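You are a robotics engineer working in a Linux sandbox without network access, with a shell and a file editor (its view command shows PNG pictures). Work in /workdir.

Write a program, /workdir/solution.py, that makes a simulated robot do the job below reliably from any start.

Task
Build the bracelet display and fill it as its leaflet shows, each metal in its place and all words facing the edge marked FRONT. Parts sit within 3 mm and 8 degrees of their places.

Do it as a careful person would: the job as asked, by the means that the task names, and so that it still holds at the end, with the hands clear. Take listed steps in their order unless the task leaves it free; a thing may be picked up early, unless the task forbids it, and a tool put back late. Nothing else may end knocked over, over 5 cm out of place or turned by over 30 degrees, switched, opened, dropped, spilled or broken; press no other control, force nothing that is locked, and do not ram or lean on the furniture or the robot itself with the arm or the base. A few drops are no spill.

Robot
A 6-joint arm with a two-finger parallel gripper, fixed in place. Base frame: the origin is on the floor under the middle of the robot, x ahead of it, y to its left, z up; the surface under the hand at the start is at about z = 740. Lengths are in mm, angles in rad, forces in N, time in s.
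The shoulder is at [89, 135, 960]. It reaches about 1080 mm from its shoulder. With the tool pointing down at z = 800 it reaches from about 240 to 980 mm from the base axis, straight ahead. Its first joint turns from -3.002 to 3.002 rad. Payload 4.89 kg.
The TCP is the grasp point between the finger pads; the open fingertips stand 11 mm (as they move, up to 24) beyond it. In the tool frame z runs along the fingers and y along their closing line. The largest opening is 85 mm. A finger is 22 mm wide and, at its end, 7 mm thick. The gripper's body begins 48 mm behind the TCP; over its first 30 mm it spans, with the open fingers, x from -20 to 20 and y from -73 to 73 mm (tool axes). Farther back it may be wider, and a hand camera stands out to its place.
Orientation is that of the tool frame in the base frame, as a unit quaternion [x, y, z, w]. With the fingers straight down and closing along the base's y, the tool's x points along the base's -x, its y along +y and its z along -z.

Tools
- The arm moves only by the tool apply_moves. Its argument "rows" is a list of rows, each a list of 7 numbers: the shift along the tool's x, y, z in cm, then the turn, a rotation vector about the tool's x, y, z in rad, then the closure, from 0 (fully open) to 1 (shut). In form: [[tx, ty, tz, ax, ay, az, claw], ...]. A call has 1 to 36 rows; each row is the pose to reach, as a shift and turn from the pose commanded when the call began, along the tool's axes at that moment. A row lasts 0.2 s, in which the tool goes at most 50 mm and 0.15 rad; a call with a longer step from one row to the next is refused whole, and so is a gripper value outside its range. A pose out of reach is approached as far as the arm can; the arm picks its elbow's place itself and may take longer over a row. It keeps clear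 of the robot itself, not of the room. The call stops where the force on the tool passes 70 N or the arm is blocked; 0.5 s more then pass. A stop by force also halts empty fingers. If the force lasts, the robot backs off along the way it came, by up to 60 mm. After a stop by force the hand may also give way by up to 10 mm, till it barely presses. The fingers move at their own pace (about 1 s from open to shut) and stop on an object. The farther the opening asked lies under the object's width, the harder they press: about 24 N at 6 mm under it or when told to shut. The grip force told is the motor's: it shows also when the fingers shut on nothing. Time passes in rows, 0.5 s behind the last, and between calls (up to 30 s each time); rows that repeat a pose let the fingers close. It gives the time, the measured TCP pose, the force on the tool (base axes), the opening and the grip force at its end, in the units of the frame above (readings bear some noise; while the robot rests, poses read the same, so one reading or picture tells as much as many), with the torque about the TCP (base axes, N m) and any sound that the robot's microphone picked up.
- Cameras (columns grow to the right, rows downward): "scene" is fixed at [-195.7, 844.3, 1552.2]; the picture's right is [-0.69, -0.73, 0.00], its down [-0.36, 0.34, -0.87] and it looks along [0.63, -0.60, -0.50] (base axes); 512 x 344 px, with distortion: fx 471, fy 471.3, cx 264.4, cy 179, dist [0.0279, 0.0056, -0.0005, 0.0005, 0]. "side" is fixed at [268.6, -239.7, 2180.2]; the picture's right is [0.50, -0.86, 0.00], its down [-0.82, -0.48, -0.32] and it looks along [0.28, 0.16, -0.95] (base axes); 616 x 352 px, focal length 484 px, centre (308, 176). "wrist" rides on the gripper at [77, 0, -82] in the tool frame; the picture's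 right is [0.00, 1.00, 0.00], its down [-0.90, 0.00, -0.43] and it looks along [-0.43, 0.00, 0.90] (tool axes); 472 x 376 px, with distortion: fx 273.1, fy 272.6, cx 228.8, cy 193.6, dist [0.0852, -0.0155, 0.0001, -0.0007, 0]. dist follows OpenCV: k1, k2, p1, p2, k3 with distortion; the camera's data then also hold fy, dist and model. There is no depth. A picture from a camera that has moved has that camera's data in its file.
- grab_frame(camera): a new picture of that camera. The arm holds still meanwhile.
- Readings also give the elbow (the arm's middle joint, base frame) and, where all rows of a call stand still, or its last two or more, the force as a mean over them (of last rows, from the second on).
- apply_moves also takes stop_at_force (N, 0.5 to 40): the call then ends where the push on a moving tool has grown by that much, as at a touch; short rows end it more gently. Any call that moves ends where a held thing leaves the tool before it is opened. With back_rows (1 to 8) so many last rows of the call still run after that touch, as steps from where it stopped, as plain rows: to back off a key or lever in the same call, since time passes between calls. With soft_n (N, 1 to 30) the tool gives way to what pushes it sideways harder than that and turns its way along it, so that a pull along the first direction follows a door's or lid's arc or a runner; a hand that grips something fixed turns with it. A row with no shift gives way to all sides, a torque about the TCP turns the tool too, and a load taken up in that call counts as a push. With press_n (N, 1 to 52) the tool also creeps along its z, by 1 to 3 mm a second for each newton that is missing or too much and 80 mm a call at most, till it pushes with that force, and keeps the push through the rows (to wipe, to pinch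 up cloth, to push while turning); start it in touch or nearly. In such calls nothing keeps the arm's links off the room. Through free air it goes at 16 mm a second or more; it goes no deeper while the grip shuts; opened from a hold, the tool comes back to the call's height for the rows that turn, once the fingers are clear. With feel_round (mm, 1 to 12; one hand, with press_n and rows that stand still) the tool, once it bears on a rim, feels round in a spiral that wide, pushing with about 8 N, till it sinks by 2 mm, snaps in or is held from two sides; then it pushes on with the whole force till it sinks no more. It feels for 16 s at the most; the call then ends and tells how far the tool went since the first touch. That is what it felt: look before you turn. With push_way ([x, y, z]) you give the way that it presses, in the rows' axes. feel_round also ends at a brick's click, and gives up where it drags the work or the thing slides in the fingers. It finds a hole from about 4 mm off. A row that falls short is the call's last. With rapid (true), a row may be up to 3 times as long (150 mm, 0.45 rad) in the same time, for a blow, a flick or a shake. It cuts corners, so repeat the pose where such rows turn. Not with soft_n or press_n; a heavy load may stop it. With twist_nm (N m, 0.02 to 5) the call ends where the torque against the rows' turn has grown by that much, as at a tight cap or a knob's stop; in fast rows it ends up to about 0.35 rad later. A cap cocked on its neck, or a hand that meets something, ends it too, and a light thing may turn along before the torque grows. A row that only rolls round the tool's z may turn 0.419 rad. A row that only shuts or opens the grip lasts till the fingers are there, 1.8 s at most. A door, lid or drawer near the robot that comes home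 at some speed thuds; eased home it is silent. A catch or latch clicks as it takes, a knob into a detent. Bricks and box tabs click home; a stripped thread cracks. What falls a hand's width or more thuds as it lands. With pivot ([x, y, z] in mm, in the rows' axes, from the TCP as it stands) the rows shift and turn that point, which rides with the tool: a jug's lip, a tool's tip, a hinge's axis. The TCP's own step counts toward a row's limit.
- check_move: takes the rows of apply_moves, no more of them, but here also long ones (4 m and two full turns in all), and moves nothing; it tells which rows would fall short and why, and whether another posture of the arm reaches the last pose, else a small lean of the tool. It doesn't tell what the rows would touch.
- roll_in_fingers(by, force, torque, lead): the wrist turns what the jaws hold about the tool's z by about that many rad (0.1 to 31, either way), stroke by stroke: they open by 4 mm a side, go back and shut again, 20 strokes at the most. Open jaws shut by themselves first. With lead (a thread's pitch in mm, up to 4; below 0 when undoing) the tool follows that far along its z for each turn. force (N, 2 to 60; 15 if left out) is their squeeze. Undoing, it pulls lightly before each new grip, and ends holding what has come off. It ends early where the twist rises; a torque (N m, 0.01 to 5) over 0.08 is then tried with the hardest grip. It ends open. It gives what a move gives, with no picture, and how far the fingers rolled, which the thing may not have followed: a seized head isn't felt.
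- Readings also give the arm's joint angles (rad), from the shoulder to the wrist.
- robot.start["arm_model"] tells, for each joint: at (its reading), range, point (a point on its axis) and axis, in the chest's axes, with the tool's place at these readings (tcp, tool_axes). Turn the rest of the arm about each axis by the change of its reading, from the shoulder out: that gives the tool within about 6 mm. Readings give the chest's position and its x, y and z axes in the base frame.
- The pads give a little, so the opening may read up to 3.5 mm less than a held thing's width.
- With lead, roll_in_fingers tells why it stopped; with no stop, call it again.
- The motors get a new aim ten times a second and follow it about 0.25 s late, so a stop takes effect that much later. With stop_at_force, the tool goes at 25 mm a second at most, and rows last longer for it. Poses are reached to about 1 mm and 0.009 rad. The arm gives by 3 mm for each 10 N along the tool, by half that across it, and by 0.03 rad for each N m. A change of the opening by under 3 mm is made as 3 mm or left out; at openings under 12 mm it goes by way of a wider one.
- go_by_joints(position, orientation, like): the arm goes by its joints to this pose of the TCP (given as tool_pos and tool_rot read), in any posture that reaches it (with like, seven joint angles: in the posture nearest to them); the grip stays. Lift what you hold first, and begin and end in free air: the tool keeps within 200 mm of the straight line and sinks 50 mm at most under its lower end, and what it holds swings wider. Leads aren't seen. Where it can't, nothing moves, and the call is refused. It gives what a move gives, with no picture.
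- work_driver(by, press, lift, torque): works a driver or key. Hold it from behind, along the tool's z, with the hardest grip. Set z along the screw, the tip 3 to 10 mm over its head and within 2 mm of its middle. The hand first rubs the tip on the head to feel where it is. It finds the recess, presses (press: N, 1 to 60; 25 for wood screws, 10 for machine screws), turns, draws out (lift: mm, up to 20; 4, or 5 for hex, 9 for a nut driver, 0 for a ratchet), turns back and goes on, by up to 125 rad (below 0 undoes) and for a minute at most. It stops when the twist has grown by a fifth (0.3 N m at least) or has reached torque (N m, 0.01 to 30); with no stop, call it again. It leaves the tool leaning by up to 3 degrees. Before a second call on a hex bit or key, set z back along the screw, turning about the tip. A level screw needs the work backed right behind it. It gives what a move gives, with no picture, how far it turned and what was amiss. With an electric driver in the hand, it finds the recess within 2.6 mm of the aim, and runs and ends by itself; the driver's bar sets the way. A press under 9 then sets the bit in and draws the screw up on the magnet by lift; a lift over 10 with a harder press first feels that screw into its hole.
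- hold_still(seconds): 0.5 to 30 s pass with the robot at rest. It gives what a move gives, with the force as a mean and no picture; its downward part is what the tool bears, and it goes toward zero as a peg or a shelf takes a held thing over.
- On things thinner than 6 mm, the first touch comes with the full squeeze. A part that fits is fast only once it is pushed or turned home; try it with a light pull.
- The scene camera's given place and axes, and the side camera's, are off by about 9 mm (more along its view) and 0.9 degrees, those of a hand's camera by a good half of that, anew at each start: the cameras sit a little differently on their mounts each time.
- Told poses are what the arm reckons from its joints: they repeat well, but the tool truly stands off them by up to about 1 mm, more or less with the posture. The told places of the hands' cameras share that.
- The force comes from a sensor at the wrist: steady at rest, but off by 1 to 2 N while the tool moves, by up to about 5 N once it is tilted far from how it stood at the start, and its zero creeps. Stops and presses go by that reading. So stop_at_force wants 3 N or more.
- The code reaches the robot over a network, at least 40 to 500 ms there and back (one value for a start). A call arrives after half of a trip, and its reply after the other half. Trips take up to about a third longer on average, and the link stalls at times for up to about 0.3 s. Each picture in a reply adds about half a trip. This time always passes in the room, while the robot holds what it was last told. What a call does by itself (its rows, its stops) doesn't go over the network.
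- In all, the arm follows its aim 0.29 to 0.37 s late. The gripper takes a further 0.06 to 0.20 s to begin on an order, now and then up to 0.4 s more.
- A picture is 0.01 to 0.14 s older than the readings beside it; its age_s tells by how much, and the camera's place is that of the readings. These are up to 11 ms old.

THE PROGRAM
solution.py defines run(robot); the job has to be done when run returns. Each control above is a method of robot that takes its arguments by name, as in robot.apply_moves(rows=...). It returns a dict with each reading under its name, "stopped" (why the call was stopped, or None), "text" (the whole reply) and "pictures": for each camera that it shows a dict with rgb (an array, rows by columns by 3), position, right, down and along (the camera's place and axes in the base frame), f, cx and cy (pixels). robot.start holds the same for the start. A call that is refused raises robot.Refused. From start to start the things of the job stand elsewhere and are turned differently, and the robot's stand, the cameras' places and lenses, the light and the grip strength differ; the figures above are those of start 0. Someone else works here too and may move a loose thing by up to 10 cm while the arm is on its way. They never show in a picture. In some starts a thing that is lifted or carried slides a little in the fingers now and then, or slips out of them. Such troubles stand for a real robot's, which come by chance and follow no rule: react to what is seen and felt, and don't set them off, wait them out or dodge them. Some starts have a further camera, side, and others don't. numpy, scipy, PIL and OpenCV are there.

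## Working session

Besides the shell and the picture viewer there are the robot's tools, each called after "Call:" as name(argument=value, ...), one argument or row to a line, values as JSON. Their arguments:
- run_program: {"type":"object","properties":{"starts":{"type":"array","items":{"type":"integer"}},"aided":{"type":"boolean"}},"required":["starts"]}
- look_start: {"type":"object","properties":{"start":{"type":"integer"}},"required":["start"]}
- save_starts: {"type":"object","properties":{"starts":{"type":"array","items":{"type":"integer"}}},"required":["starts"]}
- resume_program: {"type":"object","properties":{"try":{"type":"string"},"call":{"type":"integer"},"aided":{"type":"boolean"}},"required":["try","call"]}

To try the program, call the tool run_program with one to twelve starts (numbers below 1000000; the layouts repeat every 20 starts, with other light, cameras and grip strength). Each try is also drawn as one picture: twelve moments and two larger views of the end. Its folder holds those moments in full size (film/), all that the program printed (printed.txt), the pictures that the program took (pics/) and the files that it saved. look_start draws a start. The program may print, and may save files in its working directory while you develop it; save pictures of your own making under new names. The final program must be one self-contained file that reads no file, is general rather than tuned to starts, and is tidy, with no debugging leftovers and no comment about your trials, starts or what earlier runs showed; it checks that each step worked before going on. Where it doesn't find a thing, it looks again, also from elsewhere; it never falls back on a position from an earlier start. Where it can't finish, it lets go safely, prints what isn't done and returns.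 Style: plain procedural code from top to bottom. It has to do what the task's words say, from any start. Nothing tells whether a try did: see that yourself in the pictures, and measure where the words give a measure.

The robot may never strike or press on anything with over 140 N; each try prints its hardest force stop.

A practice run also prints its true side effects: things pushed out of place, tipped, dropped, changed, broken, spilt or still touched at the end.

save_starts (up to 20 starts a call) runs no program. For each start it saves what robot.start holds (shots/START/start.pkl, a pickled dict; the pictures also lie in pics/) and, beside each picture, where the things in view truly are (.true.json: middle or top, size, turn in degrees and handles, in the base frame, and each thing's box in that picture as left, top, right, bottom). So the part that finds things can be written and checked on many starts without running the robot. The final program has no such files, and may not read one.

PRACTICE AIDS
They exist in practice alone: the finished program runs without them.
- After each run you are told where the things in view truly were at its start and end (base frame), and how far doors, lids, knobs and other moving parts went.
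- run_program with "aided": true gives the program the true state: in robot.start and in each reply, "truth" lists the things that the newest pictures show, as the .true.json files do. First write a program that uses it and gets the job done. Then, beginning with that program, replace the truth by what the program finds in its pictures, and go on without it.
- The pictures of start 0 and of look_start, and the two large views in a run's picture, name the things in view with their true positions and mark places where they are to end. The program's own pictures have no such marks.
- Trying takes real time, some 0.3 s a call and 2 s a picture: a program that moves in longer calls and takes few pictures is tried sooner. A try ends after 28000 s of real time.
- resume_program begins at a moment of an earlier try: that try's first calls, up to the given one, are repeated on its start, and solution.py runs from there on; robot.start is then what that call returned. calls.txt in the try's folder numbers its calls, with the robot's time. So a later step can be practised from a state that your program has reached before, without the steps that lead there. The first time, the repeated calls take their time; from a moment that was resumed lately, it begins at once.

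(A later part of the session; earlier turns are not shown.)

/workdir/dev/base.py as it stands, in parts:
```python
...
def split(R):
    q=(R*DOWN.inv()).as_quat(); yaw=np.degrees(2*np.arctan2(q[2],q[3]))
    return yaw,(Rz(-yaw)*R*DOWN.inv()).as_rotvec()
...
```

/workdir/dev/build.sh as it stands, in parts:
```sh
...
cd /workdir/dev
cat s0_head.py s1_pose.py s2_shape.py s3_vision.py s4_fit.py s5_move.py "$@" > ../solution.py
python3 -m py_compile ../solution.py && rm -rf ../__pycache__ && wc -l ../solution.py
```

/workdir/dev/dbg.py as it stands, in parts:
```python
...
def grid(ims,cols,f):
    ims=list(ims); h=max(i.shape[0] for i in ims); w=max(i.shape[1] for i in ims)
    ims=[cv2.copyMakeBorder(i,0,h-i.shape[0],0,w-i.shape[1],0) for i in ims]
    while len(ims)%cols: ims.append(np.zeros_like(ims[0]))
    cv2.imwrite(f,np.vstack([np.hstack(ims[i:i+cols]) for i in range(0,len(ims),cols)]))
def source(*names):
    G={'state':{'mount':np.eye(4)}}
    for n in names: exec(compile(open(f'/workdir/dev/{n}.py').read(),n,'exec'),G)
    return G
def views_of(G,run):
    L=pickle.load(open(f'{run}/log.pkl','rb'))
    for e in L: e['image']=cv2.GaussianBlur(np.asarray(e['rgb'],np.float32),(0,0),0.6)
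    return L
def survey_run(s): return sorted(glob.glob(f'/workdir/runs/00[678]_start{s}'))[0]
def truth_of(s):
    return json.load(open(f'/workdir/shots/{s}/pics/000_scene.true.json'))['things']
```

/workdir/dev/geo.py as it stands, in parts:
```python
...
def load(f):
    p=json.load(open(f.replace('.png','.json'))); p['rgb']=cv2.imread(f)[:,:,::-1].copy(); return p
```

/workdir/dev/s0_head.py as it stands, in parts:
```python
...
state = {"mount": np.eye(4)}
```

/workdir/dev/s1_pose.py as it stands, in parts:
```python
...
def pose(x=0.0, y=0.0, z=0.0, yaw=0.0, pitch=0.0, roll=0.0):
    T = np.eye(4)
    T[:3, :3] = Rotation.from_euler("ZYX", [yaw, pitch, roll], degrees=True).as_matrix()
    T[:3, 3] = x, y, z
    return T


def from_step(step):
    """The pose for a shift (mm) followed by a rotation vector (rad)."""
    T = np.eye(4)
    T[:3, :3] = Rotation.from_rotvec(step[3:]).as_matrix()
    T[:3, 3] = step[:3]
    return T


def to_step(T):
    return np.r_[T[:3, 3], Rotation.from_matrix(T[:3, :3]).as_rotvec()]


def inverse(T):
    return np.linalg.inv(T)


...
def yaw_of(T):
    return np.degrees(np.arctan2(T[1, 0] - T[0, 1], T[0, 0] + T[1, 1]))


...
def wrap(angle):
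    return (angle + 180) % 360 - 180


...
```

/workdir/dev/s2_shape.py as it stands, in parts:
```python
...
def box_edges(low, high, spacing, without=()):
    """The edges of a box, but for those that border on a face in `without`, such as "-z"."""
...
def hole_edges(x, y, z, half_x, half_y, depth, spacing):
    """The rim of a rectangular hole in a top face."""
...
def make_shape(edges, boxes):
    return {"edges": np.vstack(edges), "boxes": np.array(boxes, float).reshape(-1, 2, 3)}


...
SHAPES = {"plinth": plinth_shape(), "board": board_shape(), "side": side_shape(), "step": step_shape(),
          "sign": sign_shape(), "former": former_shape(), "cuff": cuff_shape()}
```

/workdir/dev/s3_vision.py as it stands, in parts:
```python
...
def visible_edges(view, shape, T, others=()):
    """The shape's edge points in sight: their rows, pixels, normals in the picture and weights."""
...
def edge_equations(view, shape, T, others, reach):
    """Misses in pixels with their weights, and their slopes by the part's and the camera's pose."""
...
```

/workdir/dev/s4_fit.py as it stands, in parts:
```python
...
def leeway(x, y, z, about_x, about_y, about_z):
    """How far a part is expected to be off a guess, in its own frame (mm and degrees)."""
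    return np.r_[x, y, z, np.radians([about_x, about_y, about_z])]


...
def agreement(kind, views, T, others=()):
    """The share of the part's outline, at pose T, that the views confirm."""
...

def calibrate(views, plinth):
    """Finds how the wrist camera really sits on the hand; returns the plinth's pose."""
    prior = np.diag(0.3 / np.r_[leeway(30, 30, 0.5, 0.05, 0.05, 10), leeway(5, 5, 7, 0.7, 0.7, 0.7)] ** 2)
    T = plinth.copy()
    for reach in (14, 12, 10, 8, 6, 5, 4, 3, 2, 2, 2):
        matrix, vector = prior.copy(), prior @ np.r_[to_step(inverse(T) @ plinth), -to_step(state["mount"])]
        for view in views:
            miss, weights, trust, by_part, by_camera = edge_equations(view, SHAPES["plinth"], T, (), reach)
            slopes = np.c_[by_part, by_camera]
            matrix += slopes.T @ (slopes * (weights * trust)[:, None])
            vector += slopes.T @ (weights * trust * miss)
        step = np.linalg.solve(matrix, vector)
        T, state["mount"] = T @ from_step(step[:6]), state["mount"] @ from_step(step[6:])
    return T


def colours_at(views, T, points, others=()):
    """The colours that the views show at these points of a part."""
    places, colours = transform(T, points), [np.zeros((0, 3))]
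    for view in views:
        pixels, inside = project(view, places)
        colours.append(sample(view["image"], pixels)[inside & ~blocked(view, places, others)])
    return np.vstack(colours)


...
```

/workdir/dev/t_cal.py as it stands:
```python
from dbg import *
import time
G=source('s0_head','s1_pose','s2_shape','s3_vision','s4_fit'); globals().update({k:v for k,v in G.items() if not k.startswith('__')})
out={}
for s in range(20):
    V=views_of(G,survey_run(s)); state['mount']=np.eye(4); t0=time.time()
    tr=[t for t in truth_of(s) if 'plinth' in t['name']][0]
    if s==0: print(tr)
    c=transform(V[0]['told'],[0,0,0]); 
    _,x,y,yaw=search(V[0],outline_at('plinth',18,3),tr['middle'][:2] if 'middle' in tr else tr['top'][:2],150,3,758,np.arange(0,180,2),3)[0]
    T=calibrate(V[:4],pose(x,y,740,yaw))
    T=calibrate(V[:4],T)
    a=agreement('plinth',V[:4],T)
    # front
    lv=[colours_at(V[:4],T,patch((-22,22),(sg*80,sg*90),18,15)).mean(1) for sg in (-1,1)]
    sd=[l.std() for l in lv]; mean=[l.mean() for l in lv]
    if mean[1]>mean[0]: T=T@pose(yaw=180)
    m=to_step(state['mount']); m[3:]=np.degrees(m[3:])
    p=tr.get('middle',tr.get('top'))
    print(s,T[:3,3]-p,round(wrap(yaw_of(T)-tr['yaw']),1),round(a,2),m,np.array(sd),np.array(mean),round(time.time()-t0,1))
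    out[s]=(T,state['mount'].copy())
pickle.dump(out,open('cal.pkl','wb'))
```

```bash
cd /workdir/dev; sed -i "s/tr\['middle'\]\[:2\] if 'middle' in tr else tr\['top'\]\[:2\]/tr['centre'][:2]/; s/p=tr.get('middle',tr.get('top'))/p=np.array(tr['centre'])-[0,0,9]/" t_cal.py; python3 t_cal.py
```

```text
{'name': 'display plinth', 'centre': [667.0, -17.0, 749.0], 'size': [270.0, 190.0, 18.0], 'yaw': -169.0, 'tilt': 0, 'foot_top_z': [740.0, 758.0], 'box': [222, 181, 329, 242]}
0 [-0.27 -0.38 -1.47] -0.3 0.68 [-0.22  2.04 -8.21  0.11 -0.2   0.36] [ 9.85 39.75] [ 81.9  125.78] 0.3
1 [-0.03  0.13 -1.63] -0.0 0.68 [-4.75  2.29 -0.34  0.48  0.18 -0.17] [ 8.09 32.65] [66.51 90.89] 0.3
2 [-10.19  -1.62  -2.38] 0.5 0.45 [-10.32   1.94   3.56  -0.16   1.07   0.54] [44.59 11.12] [81.17 40.94] 0.3
3 [ 0.72  0.6  -0.46] -0.0 0.74 [ 3.29  1.75 -3.23 -0.15  0.41 -0.05] [43.44 10.18] [128.51  81.58] 0.3
4 [ 0.37  0.39 -2.73] 0.7 0.74 [-2.14 -3.56 -5.01 -0.64  0.16 -0.08] [ 8.82 40.78] [ 69.67 104.68] 0.3
5 [-5.85 -0.54 -1.54] -0.9 0.48 [ 0.87 -1.78 -3.1  -0.49 -0.02  1.4 ] [ 9.81 33.39] [73.47 99.05] 0.3
6 [-0.18  0.38  0.15] 0.2 0.75 [-0.35  0.83  5.49 -0.23 -0.45  0.19] [51.62 10.88] [158.1   86.27] 0.3
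7 [ 0.16  0.07 -0.39] 0.5 0.63 [ 0.28  1.74  8.3  -0.16  0.16 -0.26] [11.68 31.84] [ 68.45 103.65] 0.3
8 [-0.31 -0.41 -1.67] 0.3 0.72 [-0.   -4.95 -6.94 -0.25  0.26 -0.61] [11.4  38.61] [ 80.83 109.49] 0.3
9 [ 0.2  -0.3  -1.46] 0.6 0.73 [ 3.84  0.21 -2.9  -0.4   0.47 -0.35] [10.09 40.59] [ 73.57 121.08] 0.3
10 [-0.54  0.42 -3.44] 0.0 0.75 [-1.68  0.35  3.86  0.01  0.23 -0.77] [12.9  37.11] [64.61 87.63] 0.3
11 [-0.79  0.    1.41] -0.8 0.77 [ 3.98  5.1  -4.85 -0.38  0.19 -0.02] [52.65 12.88] [149.96 106.42] 0.3
12 [-0.72 -0.48 -2.16] -0.4 0.75 [-2.53 -5.27  1.8  -0.35 -0.19  0.1 ] [ 9.63 43.1 ] [63.06 87.21] 0.3
13 [ 1.33 -0.74 -1.82] -0.1 0.7 [-2.51  3.1  -1.24 -0.25  0.21 -0.53] [10.34 34.01] [68.85 91.53] 0.3
14 [-0.42 -0.23 -2.18] 0.2 0.71 [-4.55 -0.52  1.09  0.4   0.39 -0.46] [12.65 38.5 ] [ 70.79 103.91] 0.3
15 [ 0.5  -0.04 -0.32] -0.2 0.76 [ 1.46 -3.46  7.27 -0.8   0.13 -0.06] [ 8.63 39.46] [65.49 91.36] 0.3
16 [ 1.76 -0.43  0.37] -0.4 0.75 [ 2.66  1.12 -7.09  0.16  0.22  0.06] [ 9.41 50.07] [ 82.77 147.36] 0.3
17 [ 1.63 -6.71 -0.45] -0.1 0.46 [-2.35  3.01  5.27 -0.06  0.3   0.13] [ 9.54 47.1 ] [106.4 135.3] 0.3
18 [-0.18 -0.25 -0.13] -0.1 0.73 [ 1.64  0.2   3.25  0.25 -0.29  0.25] [50.41 17.57] [165.37  97.25] 0.3
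19 [ 0.93  0.14 -1.49] -0.3 0.7 [ 0.82 -0.82 -7.31 -0.49 -0.11 -0.18] [11.41 41.02] [ 81.21 119.48] 0.3
```

```bash
cd /workdir/dev; cat > t_show.py <<'E'
from dbg import *
s=int(sys.argv[1]); idx=[int(a) for a in sys.argv[2].split(',')]
L=pickle.load(open(survey_run(s)+'/log.pkl','rb'))
grid([cv2.resize(L[i]['rgb'][::-1,::-1,::-1].copy(),None,fx=1.6,fy=1.6,interpolation=cv2.INTER_CUBIC) for i in idx],2,'../pics/a.png')
E
python3 t_show.py 3 4,5,6,7
```

```text
(no output)
```

View /workdir/pics/a.png

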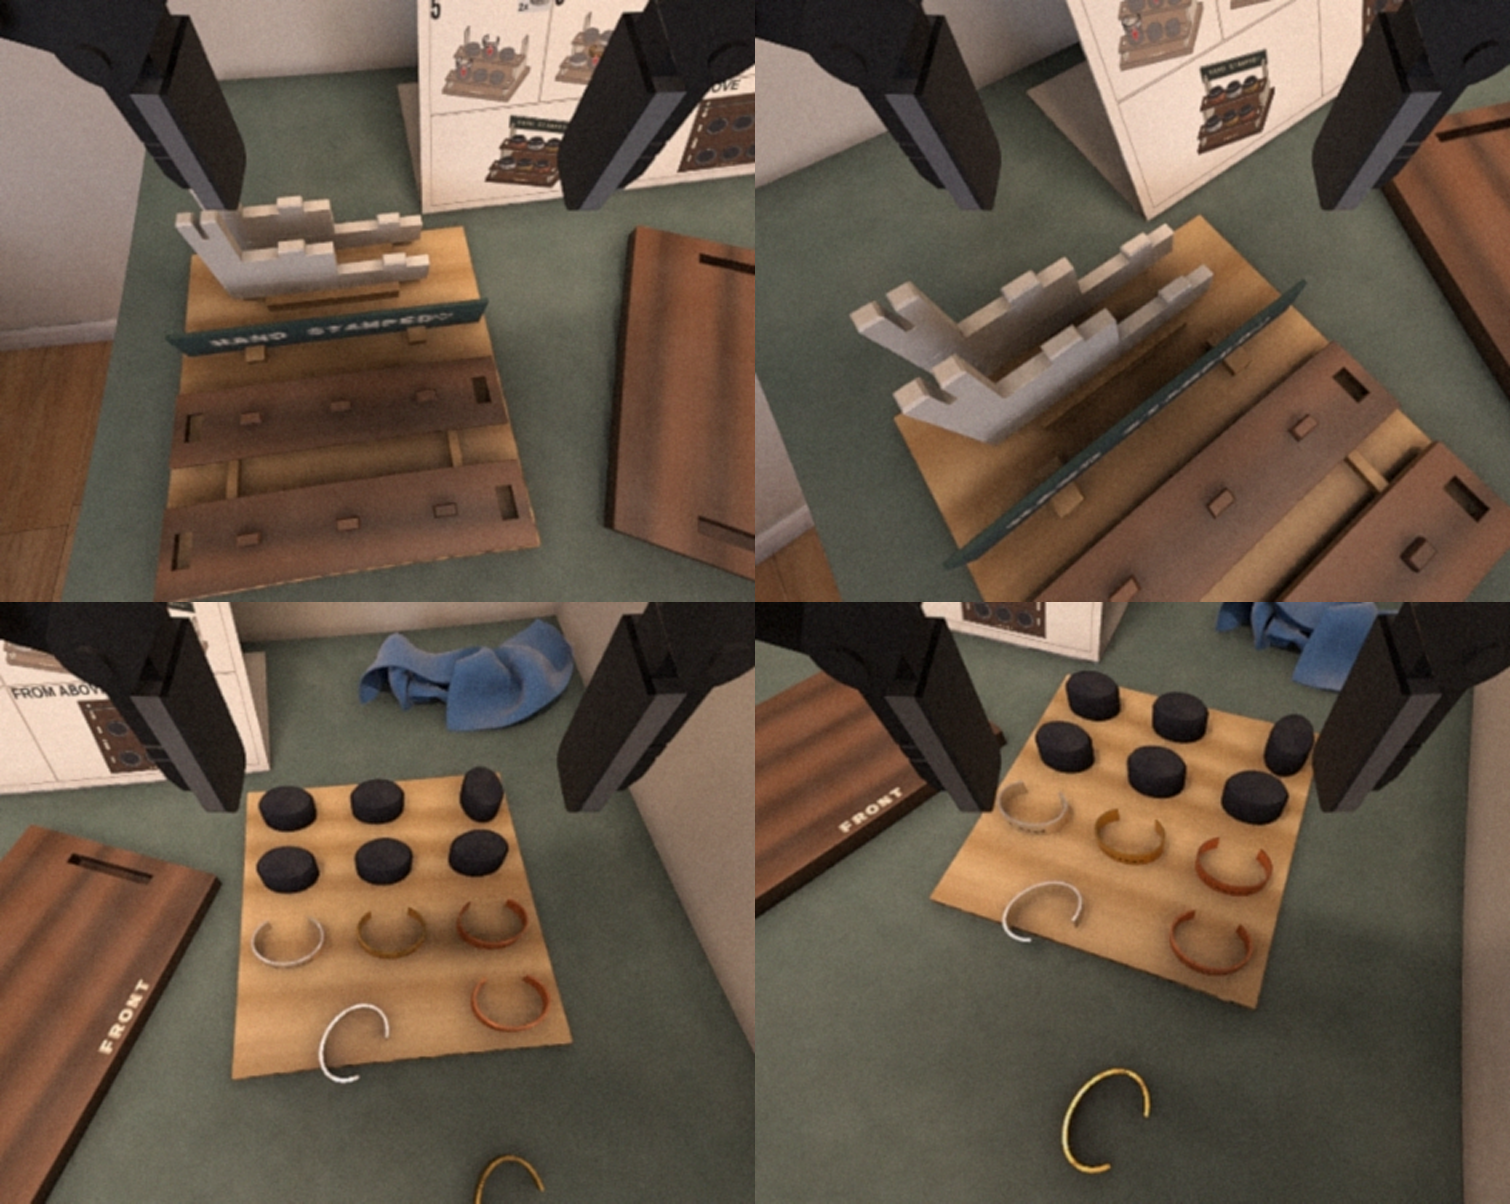

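```bash
cd /workdir/dev; python3 - <<'E'
s=open('s4_fit.py').read()
a=s.index('def calibrate'); b=s.index('def colours_at')
s=s[:a]+'''def fit_mount(views, plinth, mount):
    """Fits the plinth's pose and the wrist camera's seat on the hand together, from these guesses."""
    prior = np.diag(0.3 / np.r_[leeway(30, 30, 0.03, 0.02, 0.02, 10), leeway(5, 5, 7, 0.7, 0.7, 0.7)] ** 2)
    T, state["mount"] = plinth, mount
    for reach in (12, 10, 8, 6, 5, 4, 3, 3, 2, 2, 2):
        matrix, vector = prior.copy(), prior @ np.r_[to_step(inverse(T) @ plinth), -to_step(state["mount"])]
        for view in views:
            miss, weights, trust, by_part, by_camera = edge_equations(view, SHAPES["plinth"], T, (), reach)
            slopes = np.c_[by_part, by_camera]
            matrix += slopes.T @ (slopes * (weights * trust)[:, None])
            vector += slopes.T @ (weights * trust * miss)
        step = np.linalg.solve(matrix, vector)
        T, state["mount"] = T @ from_step(step[:6]), state["mount"] @ from_step(step[6:])
    return agreement("plinth", views, T), T, state["mount"]


def calibrate(views, plinth):
    """Finds how the wrist camera really sits on the hand; returns the plinth's pose and its agreement."""
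    best = fit_mount(views, plinth, np.eye(4))
    for shift in np.vstack([np.eye(3), -np.eye(3)]) * 7:
        trials = [fit_mount(views, plinth, pose(*shift)), fit_mount(views, best[1] @ pose(*shift * [1, 1, 0]), best[2])]
        best = max(best, *trials, key=lambda trial: trial[0])
    score, plinth, state["mount"] = best
    return plinth, score


'''+s[b:]
open('s4_fit.py','w').write(s)
s=open('t_cal.py').read()
s=s.replace("T=calibrate(V[:4],pose(x,y,740,yaw))\n    T=calibrate(V[:4],T)","T,_=calibrate(V[:4],pose(x,y,740,yaw))")
open('t_cal.py','w').write(s)
E
python3 t_cal.py; python3 -c "
from dbg import *
for t in truth_of(3): print(t)"
```

```text
{'name': 'display plinth', 'centre': [667.0, -17.0, 749.0], 'size': [270.0, 190.0, 18.0], 'yaw': -169.0, 'tilt': 0, 'foot_top_z': [740.0, 758.0], 'box': [222, 181, 329, 242]}
0 [-0.32 -0.42 -0.01] -0.8 0.67 [ 0.63  2.96 -9.37  0.15 -0.44  0.72] [ 9.86 39.71] [ 81.9  125.74] 1.6
1 [-0.09 -0.01 -0.04] -0.3 0.66 [-4.42  3.39 -1.58  0.54  0.06  0.07] [ 8.14 32.56] [66.49 91.14] 1.4
2 [-1.65 -0.34 -0.01] 0.3 0.68 [-1.49  8.66  6.15 -0.39  0.13  0.17] [42.11 12.14] [100.1   39.63] 1.4
3 [ 0.72  0.59 -0.  ] -0.2 0.74 [ 3.5   1.93 -3.64 -0.16  0.34  0.09] [43.48 10.18] [128.45  81.58] 1.5
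4 [ 0.4   0.27 -0.01] 0.1 0.71 [-1.77 -1.93 -6.91 -0.59 -0.06  0.45] [ 8.85 40.97] [ 69.71 105.3 ] 1.7
5 [ 0.7   0.98 -0.  ] -0.1 0.67 [-0.66  7.07 -1.06 -0.04 -0.14  0.53] [ 7.58 33.22] [ 75.08 109.01] 1.5
6 [-0.17  0.38  0.  ] 0.3 0.76 [-0.44  0.74  5.62 -0.23 -0.42  0.14] [51.58 10.88] [158.04  86.27] 1.5
7 [ 0.13  0.05 -0.01] 0.4 0.63 [ 0.48  2.12  8.02 -0.12  0.12 -0.24] [11.7  31.78] [ 68.44 103.71] 1.4
8 [-0.43 -0.49 -0.06] 0.0 0.7 [ 0.22 -4.09 -8.24 -0.23  0.16 -0.35] [11.39 38.52] [ 80.84 109.72] 1.5
9 [ 0.16 -0.35 -0.02] 0.2 0.72 [ 4.44  1.36 -4.02 -0.31  0.31 -0.1 ] [10.14 40.5 ] [ 73.57 121.28] 1.4
10 [-0.59  0.23 -0.03] -0.9 0.69 [-1.13  3.14  1.11  0.23 -0.07  0.06] [12.94 37.32] [64.59 87.88] 1.4
11 [-0.8  0.   0. ] -0.3 0.76 [ 2.98  4.51 -3.61 -0.38  0.49 -0.47] [52.49 12.87] [149.98 106.41] 1.3
12 [-0.79 -0.5  -0.03] -1.1 0.72 [-1.58 -4.19  0.01 -0.33 -0.51  0.69] [ 9.65 43.38] [63.08 87.68] 1.3
13 [ 1.34 -0.91 -0.05] -0.2 0.67 [-2.53  4.45 -2.54 -0.17  0.17 -0.39] [10.4 33.8] [68.86 91.69] 1.5
14 [-0.56 -0.5  -0.05] 0.0 0.68 [-4.34  1.68 -0.57  0.6   0.3  -0.24] [12.7 38.2] [ 70.78 104.44] 1.5
15 [ 0.47 -0.02 -0.  ] -0.2 0.76 [ 1.61 -3.05  7.07 -0.75  0.1  -0.04] [ 8.65 39.45] [65.49 91.41] 1.5
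16 [ 1.81 -0.44  0.  ] -0.3 0.75 [ 2.71  1.15 -6.7   0.19  0.24 -0.07] [ 9.41 50.42] [ 82.78 147.1 ] 1.4
17 [ 0.08 -0.36  0.  ] 0.1 0.69 [ 4.46  5.1   6.1  -0.06  0.25 -0.19] [ 9.1  45.78] [103.24 152.21] 1.4
18 [-0.14 -0.24 -0.  ] -0.1 0.73 [ 1.65  0.44  3.2   0.28 -0.29  0.26] [50.48 17.57] [165.47  97.26] 1.4
19 [ 0.9   0.04 -0.01] -0.7 0.69 [ 1.3  -0.11 -8.46 -0.49 -0.26  0.1 ] [11.45 40.93] [ 81.2  119.76] 1.4
{'name': 'display plinth', 'centre': [538.0, 424.0, 749.0], 'size': [270.0, 190.0, 18.0], 'yaw': 21.0, 'tilt': 0, 'foot_top_z': [740.0, 758.0], 'box': [189, 153, 272, 204]}
{'name': 'stepped side', 'centre': [396.0, 748.0, 815.0], 'size': [10.0, 175.0, 129.0], 'yaw': 46.0, 'tilt': 0, 'foot_top_z': [751.0, 880.0], 'box': [219, 249, 247, 311]}
{'name': 'cuff former', 'centre': [743.0, 336.0, 761.0], 'size': [55.0, 40.0, 26.0], 'yaw': -46.0, 'tilt': 0, 'foot_top_z': [748.0, 774.0], 'box': [183, 133, 196, 148]}
{'name': 'aluminium wide cuff', 'centre': [664.0, 189.0, 755.0], 'size': [61.0, 43.0, 15.0], 'yaw': -179.0, 'tilt': 0, 'foot_top_z': [748.0, 763.0], 'box': [218, 114, 234, 125]}
{'name': 'stepped side', 'centre': [425.0, 778.0, 815.0], 'size': [10.0, 175.0, 129.0], 'yaw': 46.0, 'tilt': 0, 'foot_top_z': [751.0, 880.0], 'box': [205, 255, 233, 318]}
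{'name': 'cuff former', 'centre': [806.0, 271.0, 761.0], 'size': [55.0, 40.0, 26.0], 'yaw': -46.0, 'tilt': 0, 'foot_top_z': [748.0, 774.0], 'box': [177, 117, 189, 131]}
{'name': 'brass wide cuff', 'centre': [648.0, 40.0, 747.0], 'size': [61.0, 43.0, 15.0], 'yaw': -158.0, 'tilt': 0, 'foot_top_z': [740.0, 755.0], 'box': [236, 91, 251, 101]}
{'name': 'cuff former', 'centre': [868.0, 206.0, 761.0], 'size': [55.0, 40.0, 26.0], 'yaw': -46.0, 'tilt': 0, 'foot_top_z': [748.0, 774.0], 'box': [171, 101, 182, 115]}
{'name': 'cuff former', 'centre': [928.0, 242.0, 761.0], 'size': [55.0, 40.0, 26.0], 'yaw': 47.0, 'tilt': 0, 'foot_top_z': [748.0, 774.0], 'box': [151, 104, 167, 117]}
{'name': 'display step', 'centre': [318.0, 667.0, 766.0], 'size': [256.0, 54.0, 17.0], 'yaw': -44.0, 'tilt': 0, 'foot_top_z': [758.0, 775.0], 'box': [242, 222, 298, 310]}
{'name': 'cuff former', 'centre': [794.0, 384.0, 761.0], 'size': [55.0, 40.0, 26.0], 'yaw': -46.0, 'tilt': 0, 'foot_top_z': [748.0, 774.0], 'box': [165, 139, 178, 154]}
{'name': 'copper wide cuff', 'centre': [816.0, 156.0, 755.0], 'size': [61.0, 43.0, 15.0], 'yaw': -46.0, 'tilt': 0, 'foot_top_z': [748.0, 763.0], 'box': [187, 97, 200, 111]}
{'name': 'display step', 'centre': [262.0, 610.0, 766.0], 'size': [256.0, 54.0, 17.0], 'yaw': -44.0, 'tilt': 0, 'foot_top_z': [758.0, 775.0], 'box': [265, 212, 323, 296]}
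{'name': 'cuff former', 'centre': [856.0, 319.0, 761.0], 'size': [55.0, 40.0, 26.0], 'yaw': -46.0, 'tilt': 0, 'foot_top_z': [748.0, 774.0], 'box': [159, 123, 172, 137]}
{'name': 'aluminium wide cuff', 'centre': [691.0, 286.0, 755.0], 'size': [61.0, 43.0, 15.0], 'yaw': -46.0, 'tilt': 0, 'foot_top_z': [748.0, 763.0], 'box': [202, 129, 215, 143]}
{'name': 'brass wide cuff', 'centre': [754.0, 221.0, 755.0], 'size': [61.0, 43.0, 15.0], 'yaw': -46.0, 'tilt': 0, 'foot_top_z': [748.0, 763.0], 'box': [194, 112, 207, 126]}
```

```bash
cd /workdir/dev; cat > t_cal2.py <<'E'
from dbg import *
import time
G=source('s0_head','s1_pose','s2_shape','s3_vision','s4_fit'); globals().update({k:v for k,v in G.items() if not k.startswith('__')})
cal=pickle.load(open('cal.pkl','rb'))
mode=sys.argv[1]
R=[]
for s in range(20):
    V=views_of(G,survey_run(s))[:9]; T,state['mount']=cal[s]; T=T.copy()
    if 'g' in mode:
        for v in V: v['image']=cv2.GaussianBlur(((np.asarray(v['rgb'],np.float32)/255)**2.2*400),(0,0),0.6)
    tr=[t for t in truth_of(s) if 'plinth' in t['name']][0]
    T0=T.copy(); T0[2,3]=740
    ex=np.zeros(5)
    sd=np.r_[leeway(30,30,5 if 'z' in mode else .01,.02,.02,10),leeway(5,5,7,.7,.7,.7),[0.02 if 'f' in mode else 1e-6],[2 if 'b' in mode else 1e-5],[2 if 'h' in mode else 1e-5],[5 if 'c' in mode else 1e-5]*2]
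    prior=np.diag(.3/sd**2); f0=[v['focal'].copy() for v in V]; c0=[v['centre'].copy() for v in V]
    for reach in (4,3,3,2,2,2,2):
        M=prior.copy(); b=prior@np.r_[to_step(inverse(T)@T0),-to_step(state['mount']),-ex]; ss=0;ww=0
        body=[-135-ex[1],-95-ex[1],0],[135+ex[1],95+ex[1],18+ex[2]]
        sh=make_shape([box_edges(*body,6.0),*[hole_edges(x,0,18+ex[2],5.6-ex[1],40.7-ex[1],13,3.) for x in (-113,113)]],[body])
        for v,f,c in zip(V,f0,c0):
            v['focal']=f*(1+ex[0]); v['centre']=c+ex[3:5]
            rows,px,n,w=visible_edges(v,sh,T)
            if not len(rows): continue
            miss,w,trust,bp,bc=edge_equations(v,sh,T,(),reach)
            out=(rows[:,6:9]+rows[:,9:12])
            J=np.c_[bp,bc,((px-v['centre'])*n).sum(1),(bp[:,:2]*out[:,:2]).sum(1),bp[:,2]*(rows[:,2]>17),n]
            M+=J.T@(J*(w*trust)[:,None]); b+=J.T@(w*trust*miss); ss+=(w*trust)@miss**2; ww+=(w*trust).sum()
        st=np.linalg.solve(M,b); T=T@from_step(st[:6]); state['mount']=state['mount']@from_step(st[6:12]); ex+=st[12:]
    m=to_step(state['mount']); m[3:]=np.degrees(m[3:])
    r=np.r_[T[:3,3]-tr['centre']+[0,0,9],wrap(yaw_of(T)-tr['yaw']),m,ex*[100,1,1,1,1],np.sqrt(ss/ww)*10,ww/100]; R.append(r)
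    if 'v' in mode: print(s,r)
print(mode,'mean',np.mean(R,0)); print(mode,'sd  ',np.std(R,0))
E
for m in - z f b bh zbh zf gz g c; do python3 t_cal2.py $m; done
```

```text
- mean [ 0.08 -0.12 -0.   -0.07  0.23  1.83 -0.64 -0.1   0.06 -0.03  0.   -0.   -0.   -0.   -0.    2.74  9.72]
- sd   [0.76 0.42 0.   0.27 2.7  3.18 5.46 0.34 0.22 0.29 0.   0.   0.   0.   0.   0.32 0.87]
z mean [ 0.1  -0.08 -0.67 -0.07  0.24  1.11 -0.16 -0.16  0.06 -0.04  0.   -0.   -0.   -0.   -0.    2.71  9.83]
z sd   [0.75 0.41 0.76 0.27 2.7  3.43 5.28 0.32 0.23 0.29 0.   0.   0.   0.   0.   0.32 0.91]
f mean [ 0.06 -0.11 -0.   -0.07  0.15  1.99 -2.25 -0.08  0.07 -0.03  0.59 -0.   -0.   -0.    0.    2.65  9.91]
f sd   [0.77 0.42 0.   0.27 2.64 3.18 5.23 0.34 0.23 0.29 0.41 0.   0.   0.   0.   0.27 0.79]
b mean [ 0.08 -0.15 -0.   -0.07  0.29  1.94 -0.61 -0.08  0.05 -0.04  0.   -0.07 -0.   -0.   -0.    2.71  9.82]
b sd   [0.76 0.43 0.   0.27 2.66 3.19 5.48 0.34 0.22 0.29 0.   0.1  0.   0.   0.   0.26 0.79]
bh mean [ 0.07 -0.1   0.   -0.06  0.21  0.62  0.25 -0.19  0.06 -0.04  0.   -0.   -0.62 -0.   -0.    3.22  8.73]
bh sd   [0.73 0.45 0.   0.26 2.75 3.03 5.47 0.33 0.24 0.29 0.   0.1  0.51 0.   0.   0.89 2.07]
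zbh mean [ 0.06 -0.08  0.2  -0.06  0.22  0.8   0.14 -0.17  0.06 -0.04  0.   -0.   -0.86 -0.   -0.    3.37  8.46]
zbh sd   [0.71 0.43 0.93 0.27 2.74 3.24 5.39 0.32 0.24 0.29 0.   0.13 0.48 0.   0.   0.93 2.32]
zf mean [ 0.13 -0.03 -1.22 -0.07  0.07  0.79 -2.01 -0.18  0.09 -0.04  0.82 -0.   -0.   -0.   -0.    2.6  10.12]
zf sd   [0.72 0.42 0.86 0.26 2.67 3.26 5.17 0.33 0.23 0.29 0.49 0.   0.   0.   0.   0.26 0.83]
gz mean [ 0.06 -0.09 -0.48 -0.08  0.26  1.23 -0.18 -0.14  0.06 -0.03  0.   -0.   -0.   -0.   -0.    2.54 10.57]
gz sd   [0.74 0.43 0.71 0.27 2.63 3.47 5.3  0.31 0.24 0.29 0.   0.   0.   0.   0.   0.29 0.9 ]
g mean [ 0.03 -0.13 -0.   -0.08  0.22  1.74 -0.5  -0.1   0.06 -0.03  0.   -0.   -0.   -0.   -0.    2.56 10.49]
g sd   [0.73 0.44 0.   0.27 2.66 3.17 5.47 0.34 0.24 0.29 0.   0.   0.   0.   0.   0.3  0.91]
c mean [ 0.07 -0.07 -0.   -0.06 -0.19  1.82 -0.32  0.11  0.01 -0.02  0.   -0.   -0.   -0.66 -1.09  2.66  9.89]
c sd   [0.74 0.41 0.   0.27 2.8  3.19 5.49 0.33 0.22 0.29 0.   0.   0.   0.47 0.93 0.27 0.8 ]
```

```bash
cd /workdir/dev; sed -i "s/c0=\[v\['centre'\].copy() for v in V\]/c0=[v['centre'].copy()-0.5 for v in V]/; s/(rows\[:,2\]>17)/(rows[:,2]>15)/" t_cal2.py; for m in g gz gf gb gh gc gzfbhc; do python3 t_cal2.py $m; done
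```

```text
g mean [ 0.03 -0.11 -0.   -0.08 -0.11  1.72 -0.38 -0.01  0.03 -0.02  0.   -0.   -0.   -0.   -0.    2.53 10.57]
g sd   [0.75 0.44 0.   0.27 2.7  3.16 5.45 0.34 0.24 0.29 0.   0.   0.   0.   0.   0.28 0.9 ]
gz mean [ 0.07 -0.06 -0.57 -0.07 -0.09  1.13  0.01 -0.06  0.03 -0.03  0.   -0.   -0.   -0.   -0.    2.51 10.68]
gz sd   [0.74 0.44 0.66 0.27 2.66 3.36 5.3  0.32 0.24 0.29 0.   0.   0.   0.   0.   0.28 0.92]
gf mean [ 0.   -0.12 -0.   -0.08 -0.15  1.82 -1.79 -0.    0.03 -0.02  0.5  -0.   -0.   -0.    0.    2.45 10.75]
gf sd   [0.75 0.43 0.   0.27 2.64 3.13 5.2  0.33 0.24 0.29 0.43 0.   0.   0.   0.   0.19 0.73]
gb mean [ 0.02 -0.15 -0.   -0.08  0.02  1.93 -0.34  0.03  0.01 -0.03  0.   -0.22 -0.   -0.    0.    2.28 11.24]
gb sd   [0.73 0.45 0.   0.27 2.63 3.14 5.47 0.33 0.23 0.28 0.   0.07 0.   0.   0.   0.2  0.76]
gh mean [ 0.07 -0.1  -0.   -0.07 -0.08  1.13  0.02 -0.06  0.02 -0.03  0.   -0.   -0.62 -0.   -0.    2.44 10.81]
gh sd   [0.71 0.44 0.   0.27 2.64 3.11 5.47 0.34 0.24 0.29 0.   0.   0.34 0.   0.   0.25 0.84]
gc mean [ 0.05 -0.1  -0.   -0.07 -0.29  1.7  -0.22  0.1   0.01 -0.02  0.   -0.   -0.   -0.26 -0.58  2.46 10.7 ]
gc sd   [0.73 0.43 0.   0.27 2.78 3.19 5.52 0.32 0.23 0.29 0.   0.   0.   0.45 0.85 0.21 0.78]
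gzfbhc mean [ 0.08 -0.06 -0.91 -0.07 -0.17  1.   -0.68 -0.11 -0.   -0.04  0.35 -0.22 -0.14 -0.26  0.36  2.14 11.62]
gzfbhc sd   [0.7  0.42 0.81 0.27 2.57 3.16 5.01 0.33 0.23 0.29 0.4  0.05 0.21 0.3  0.61 0.17 0.75]
```

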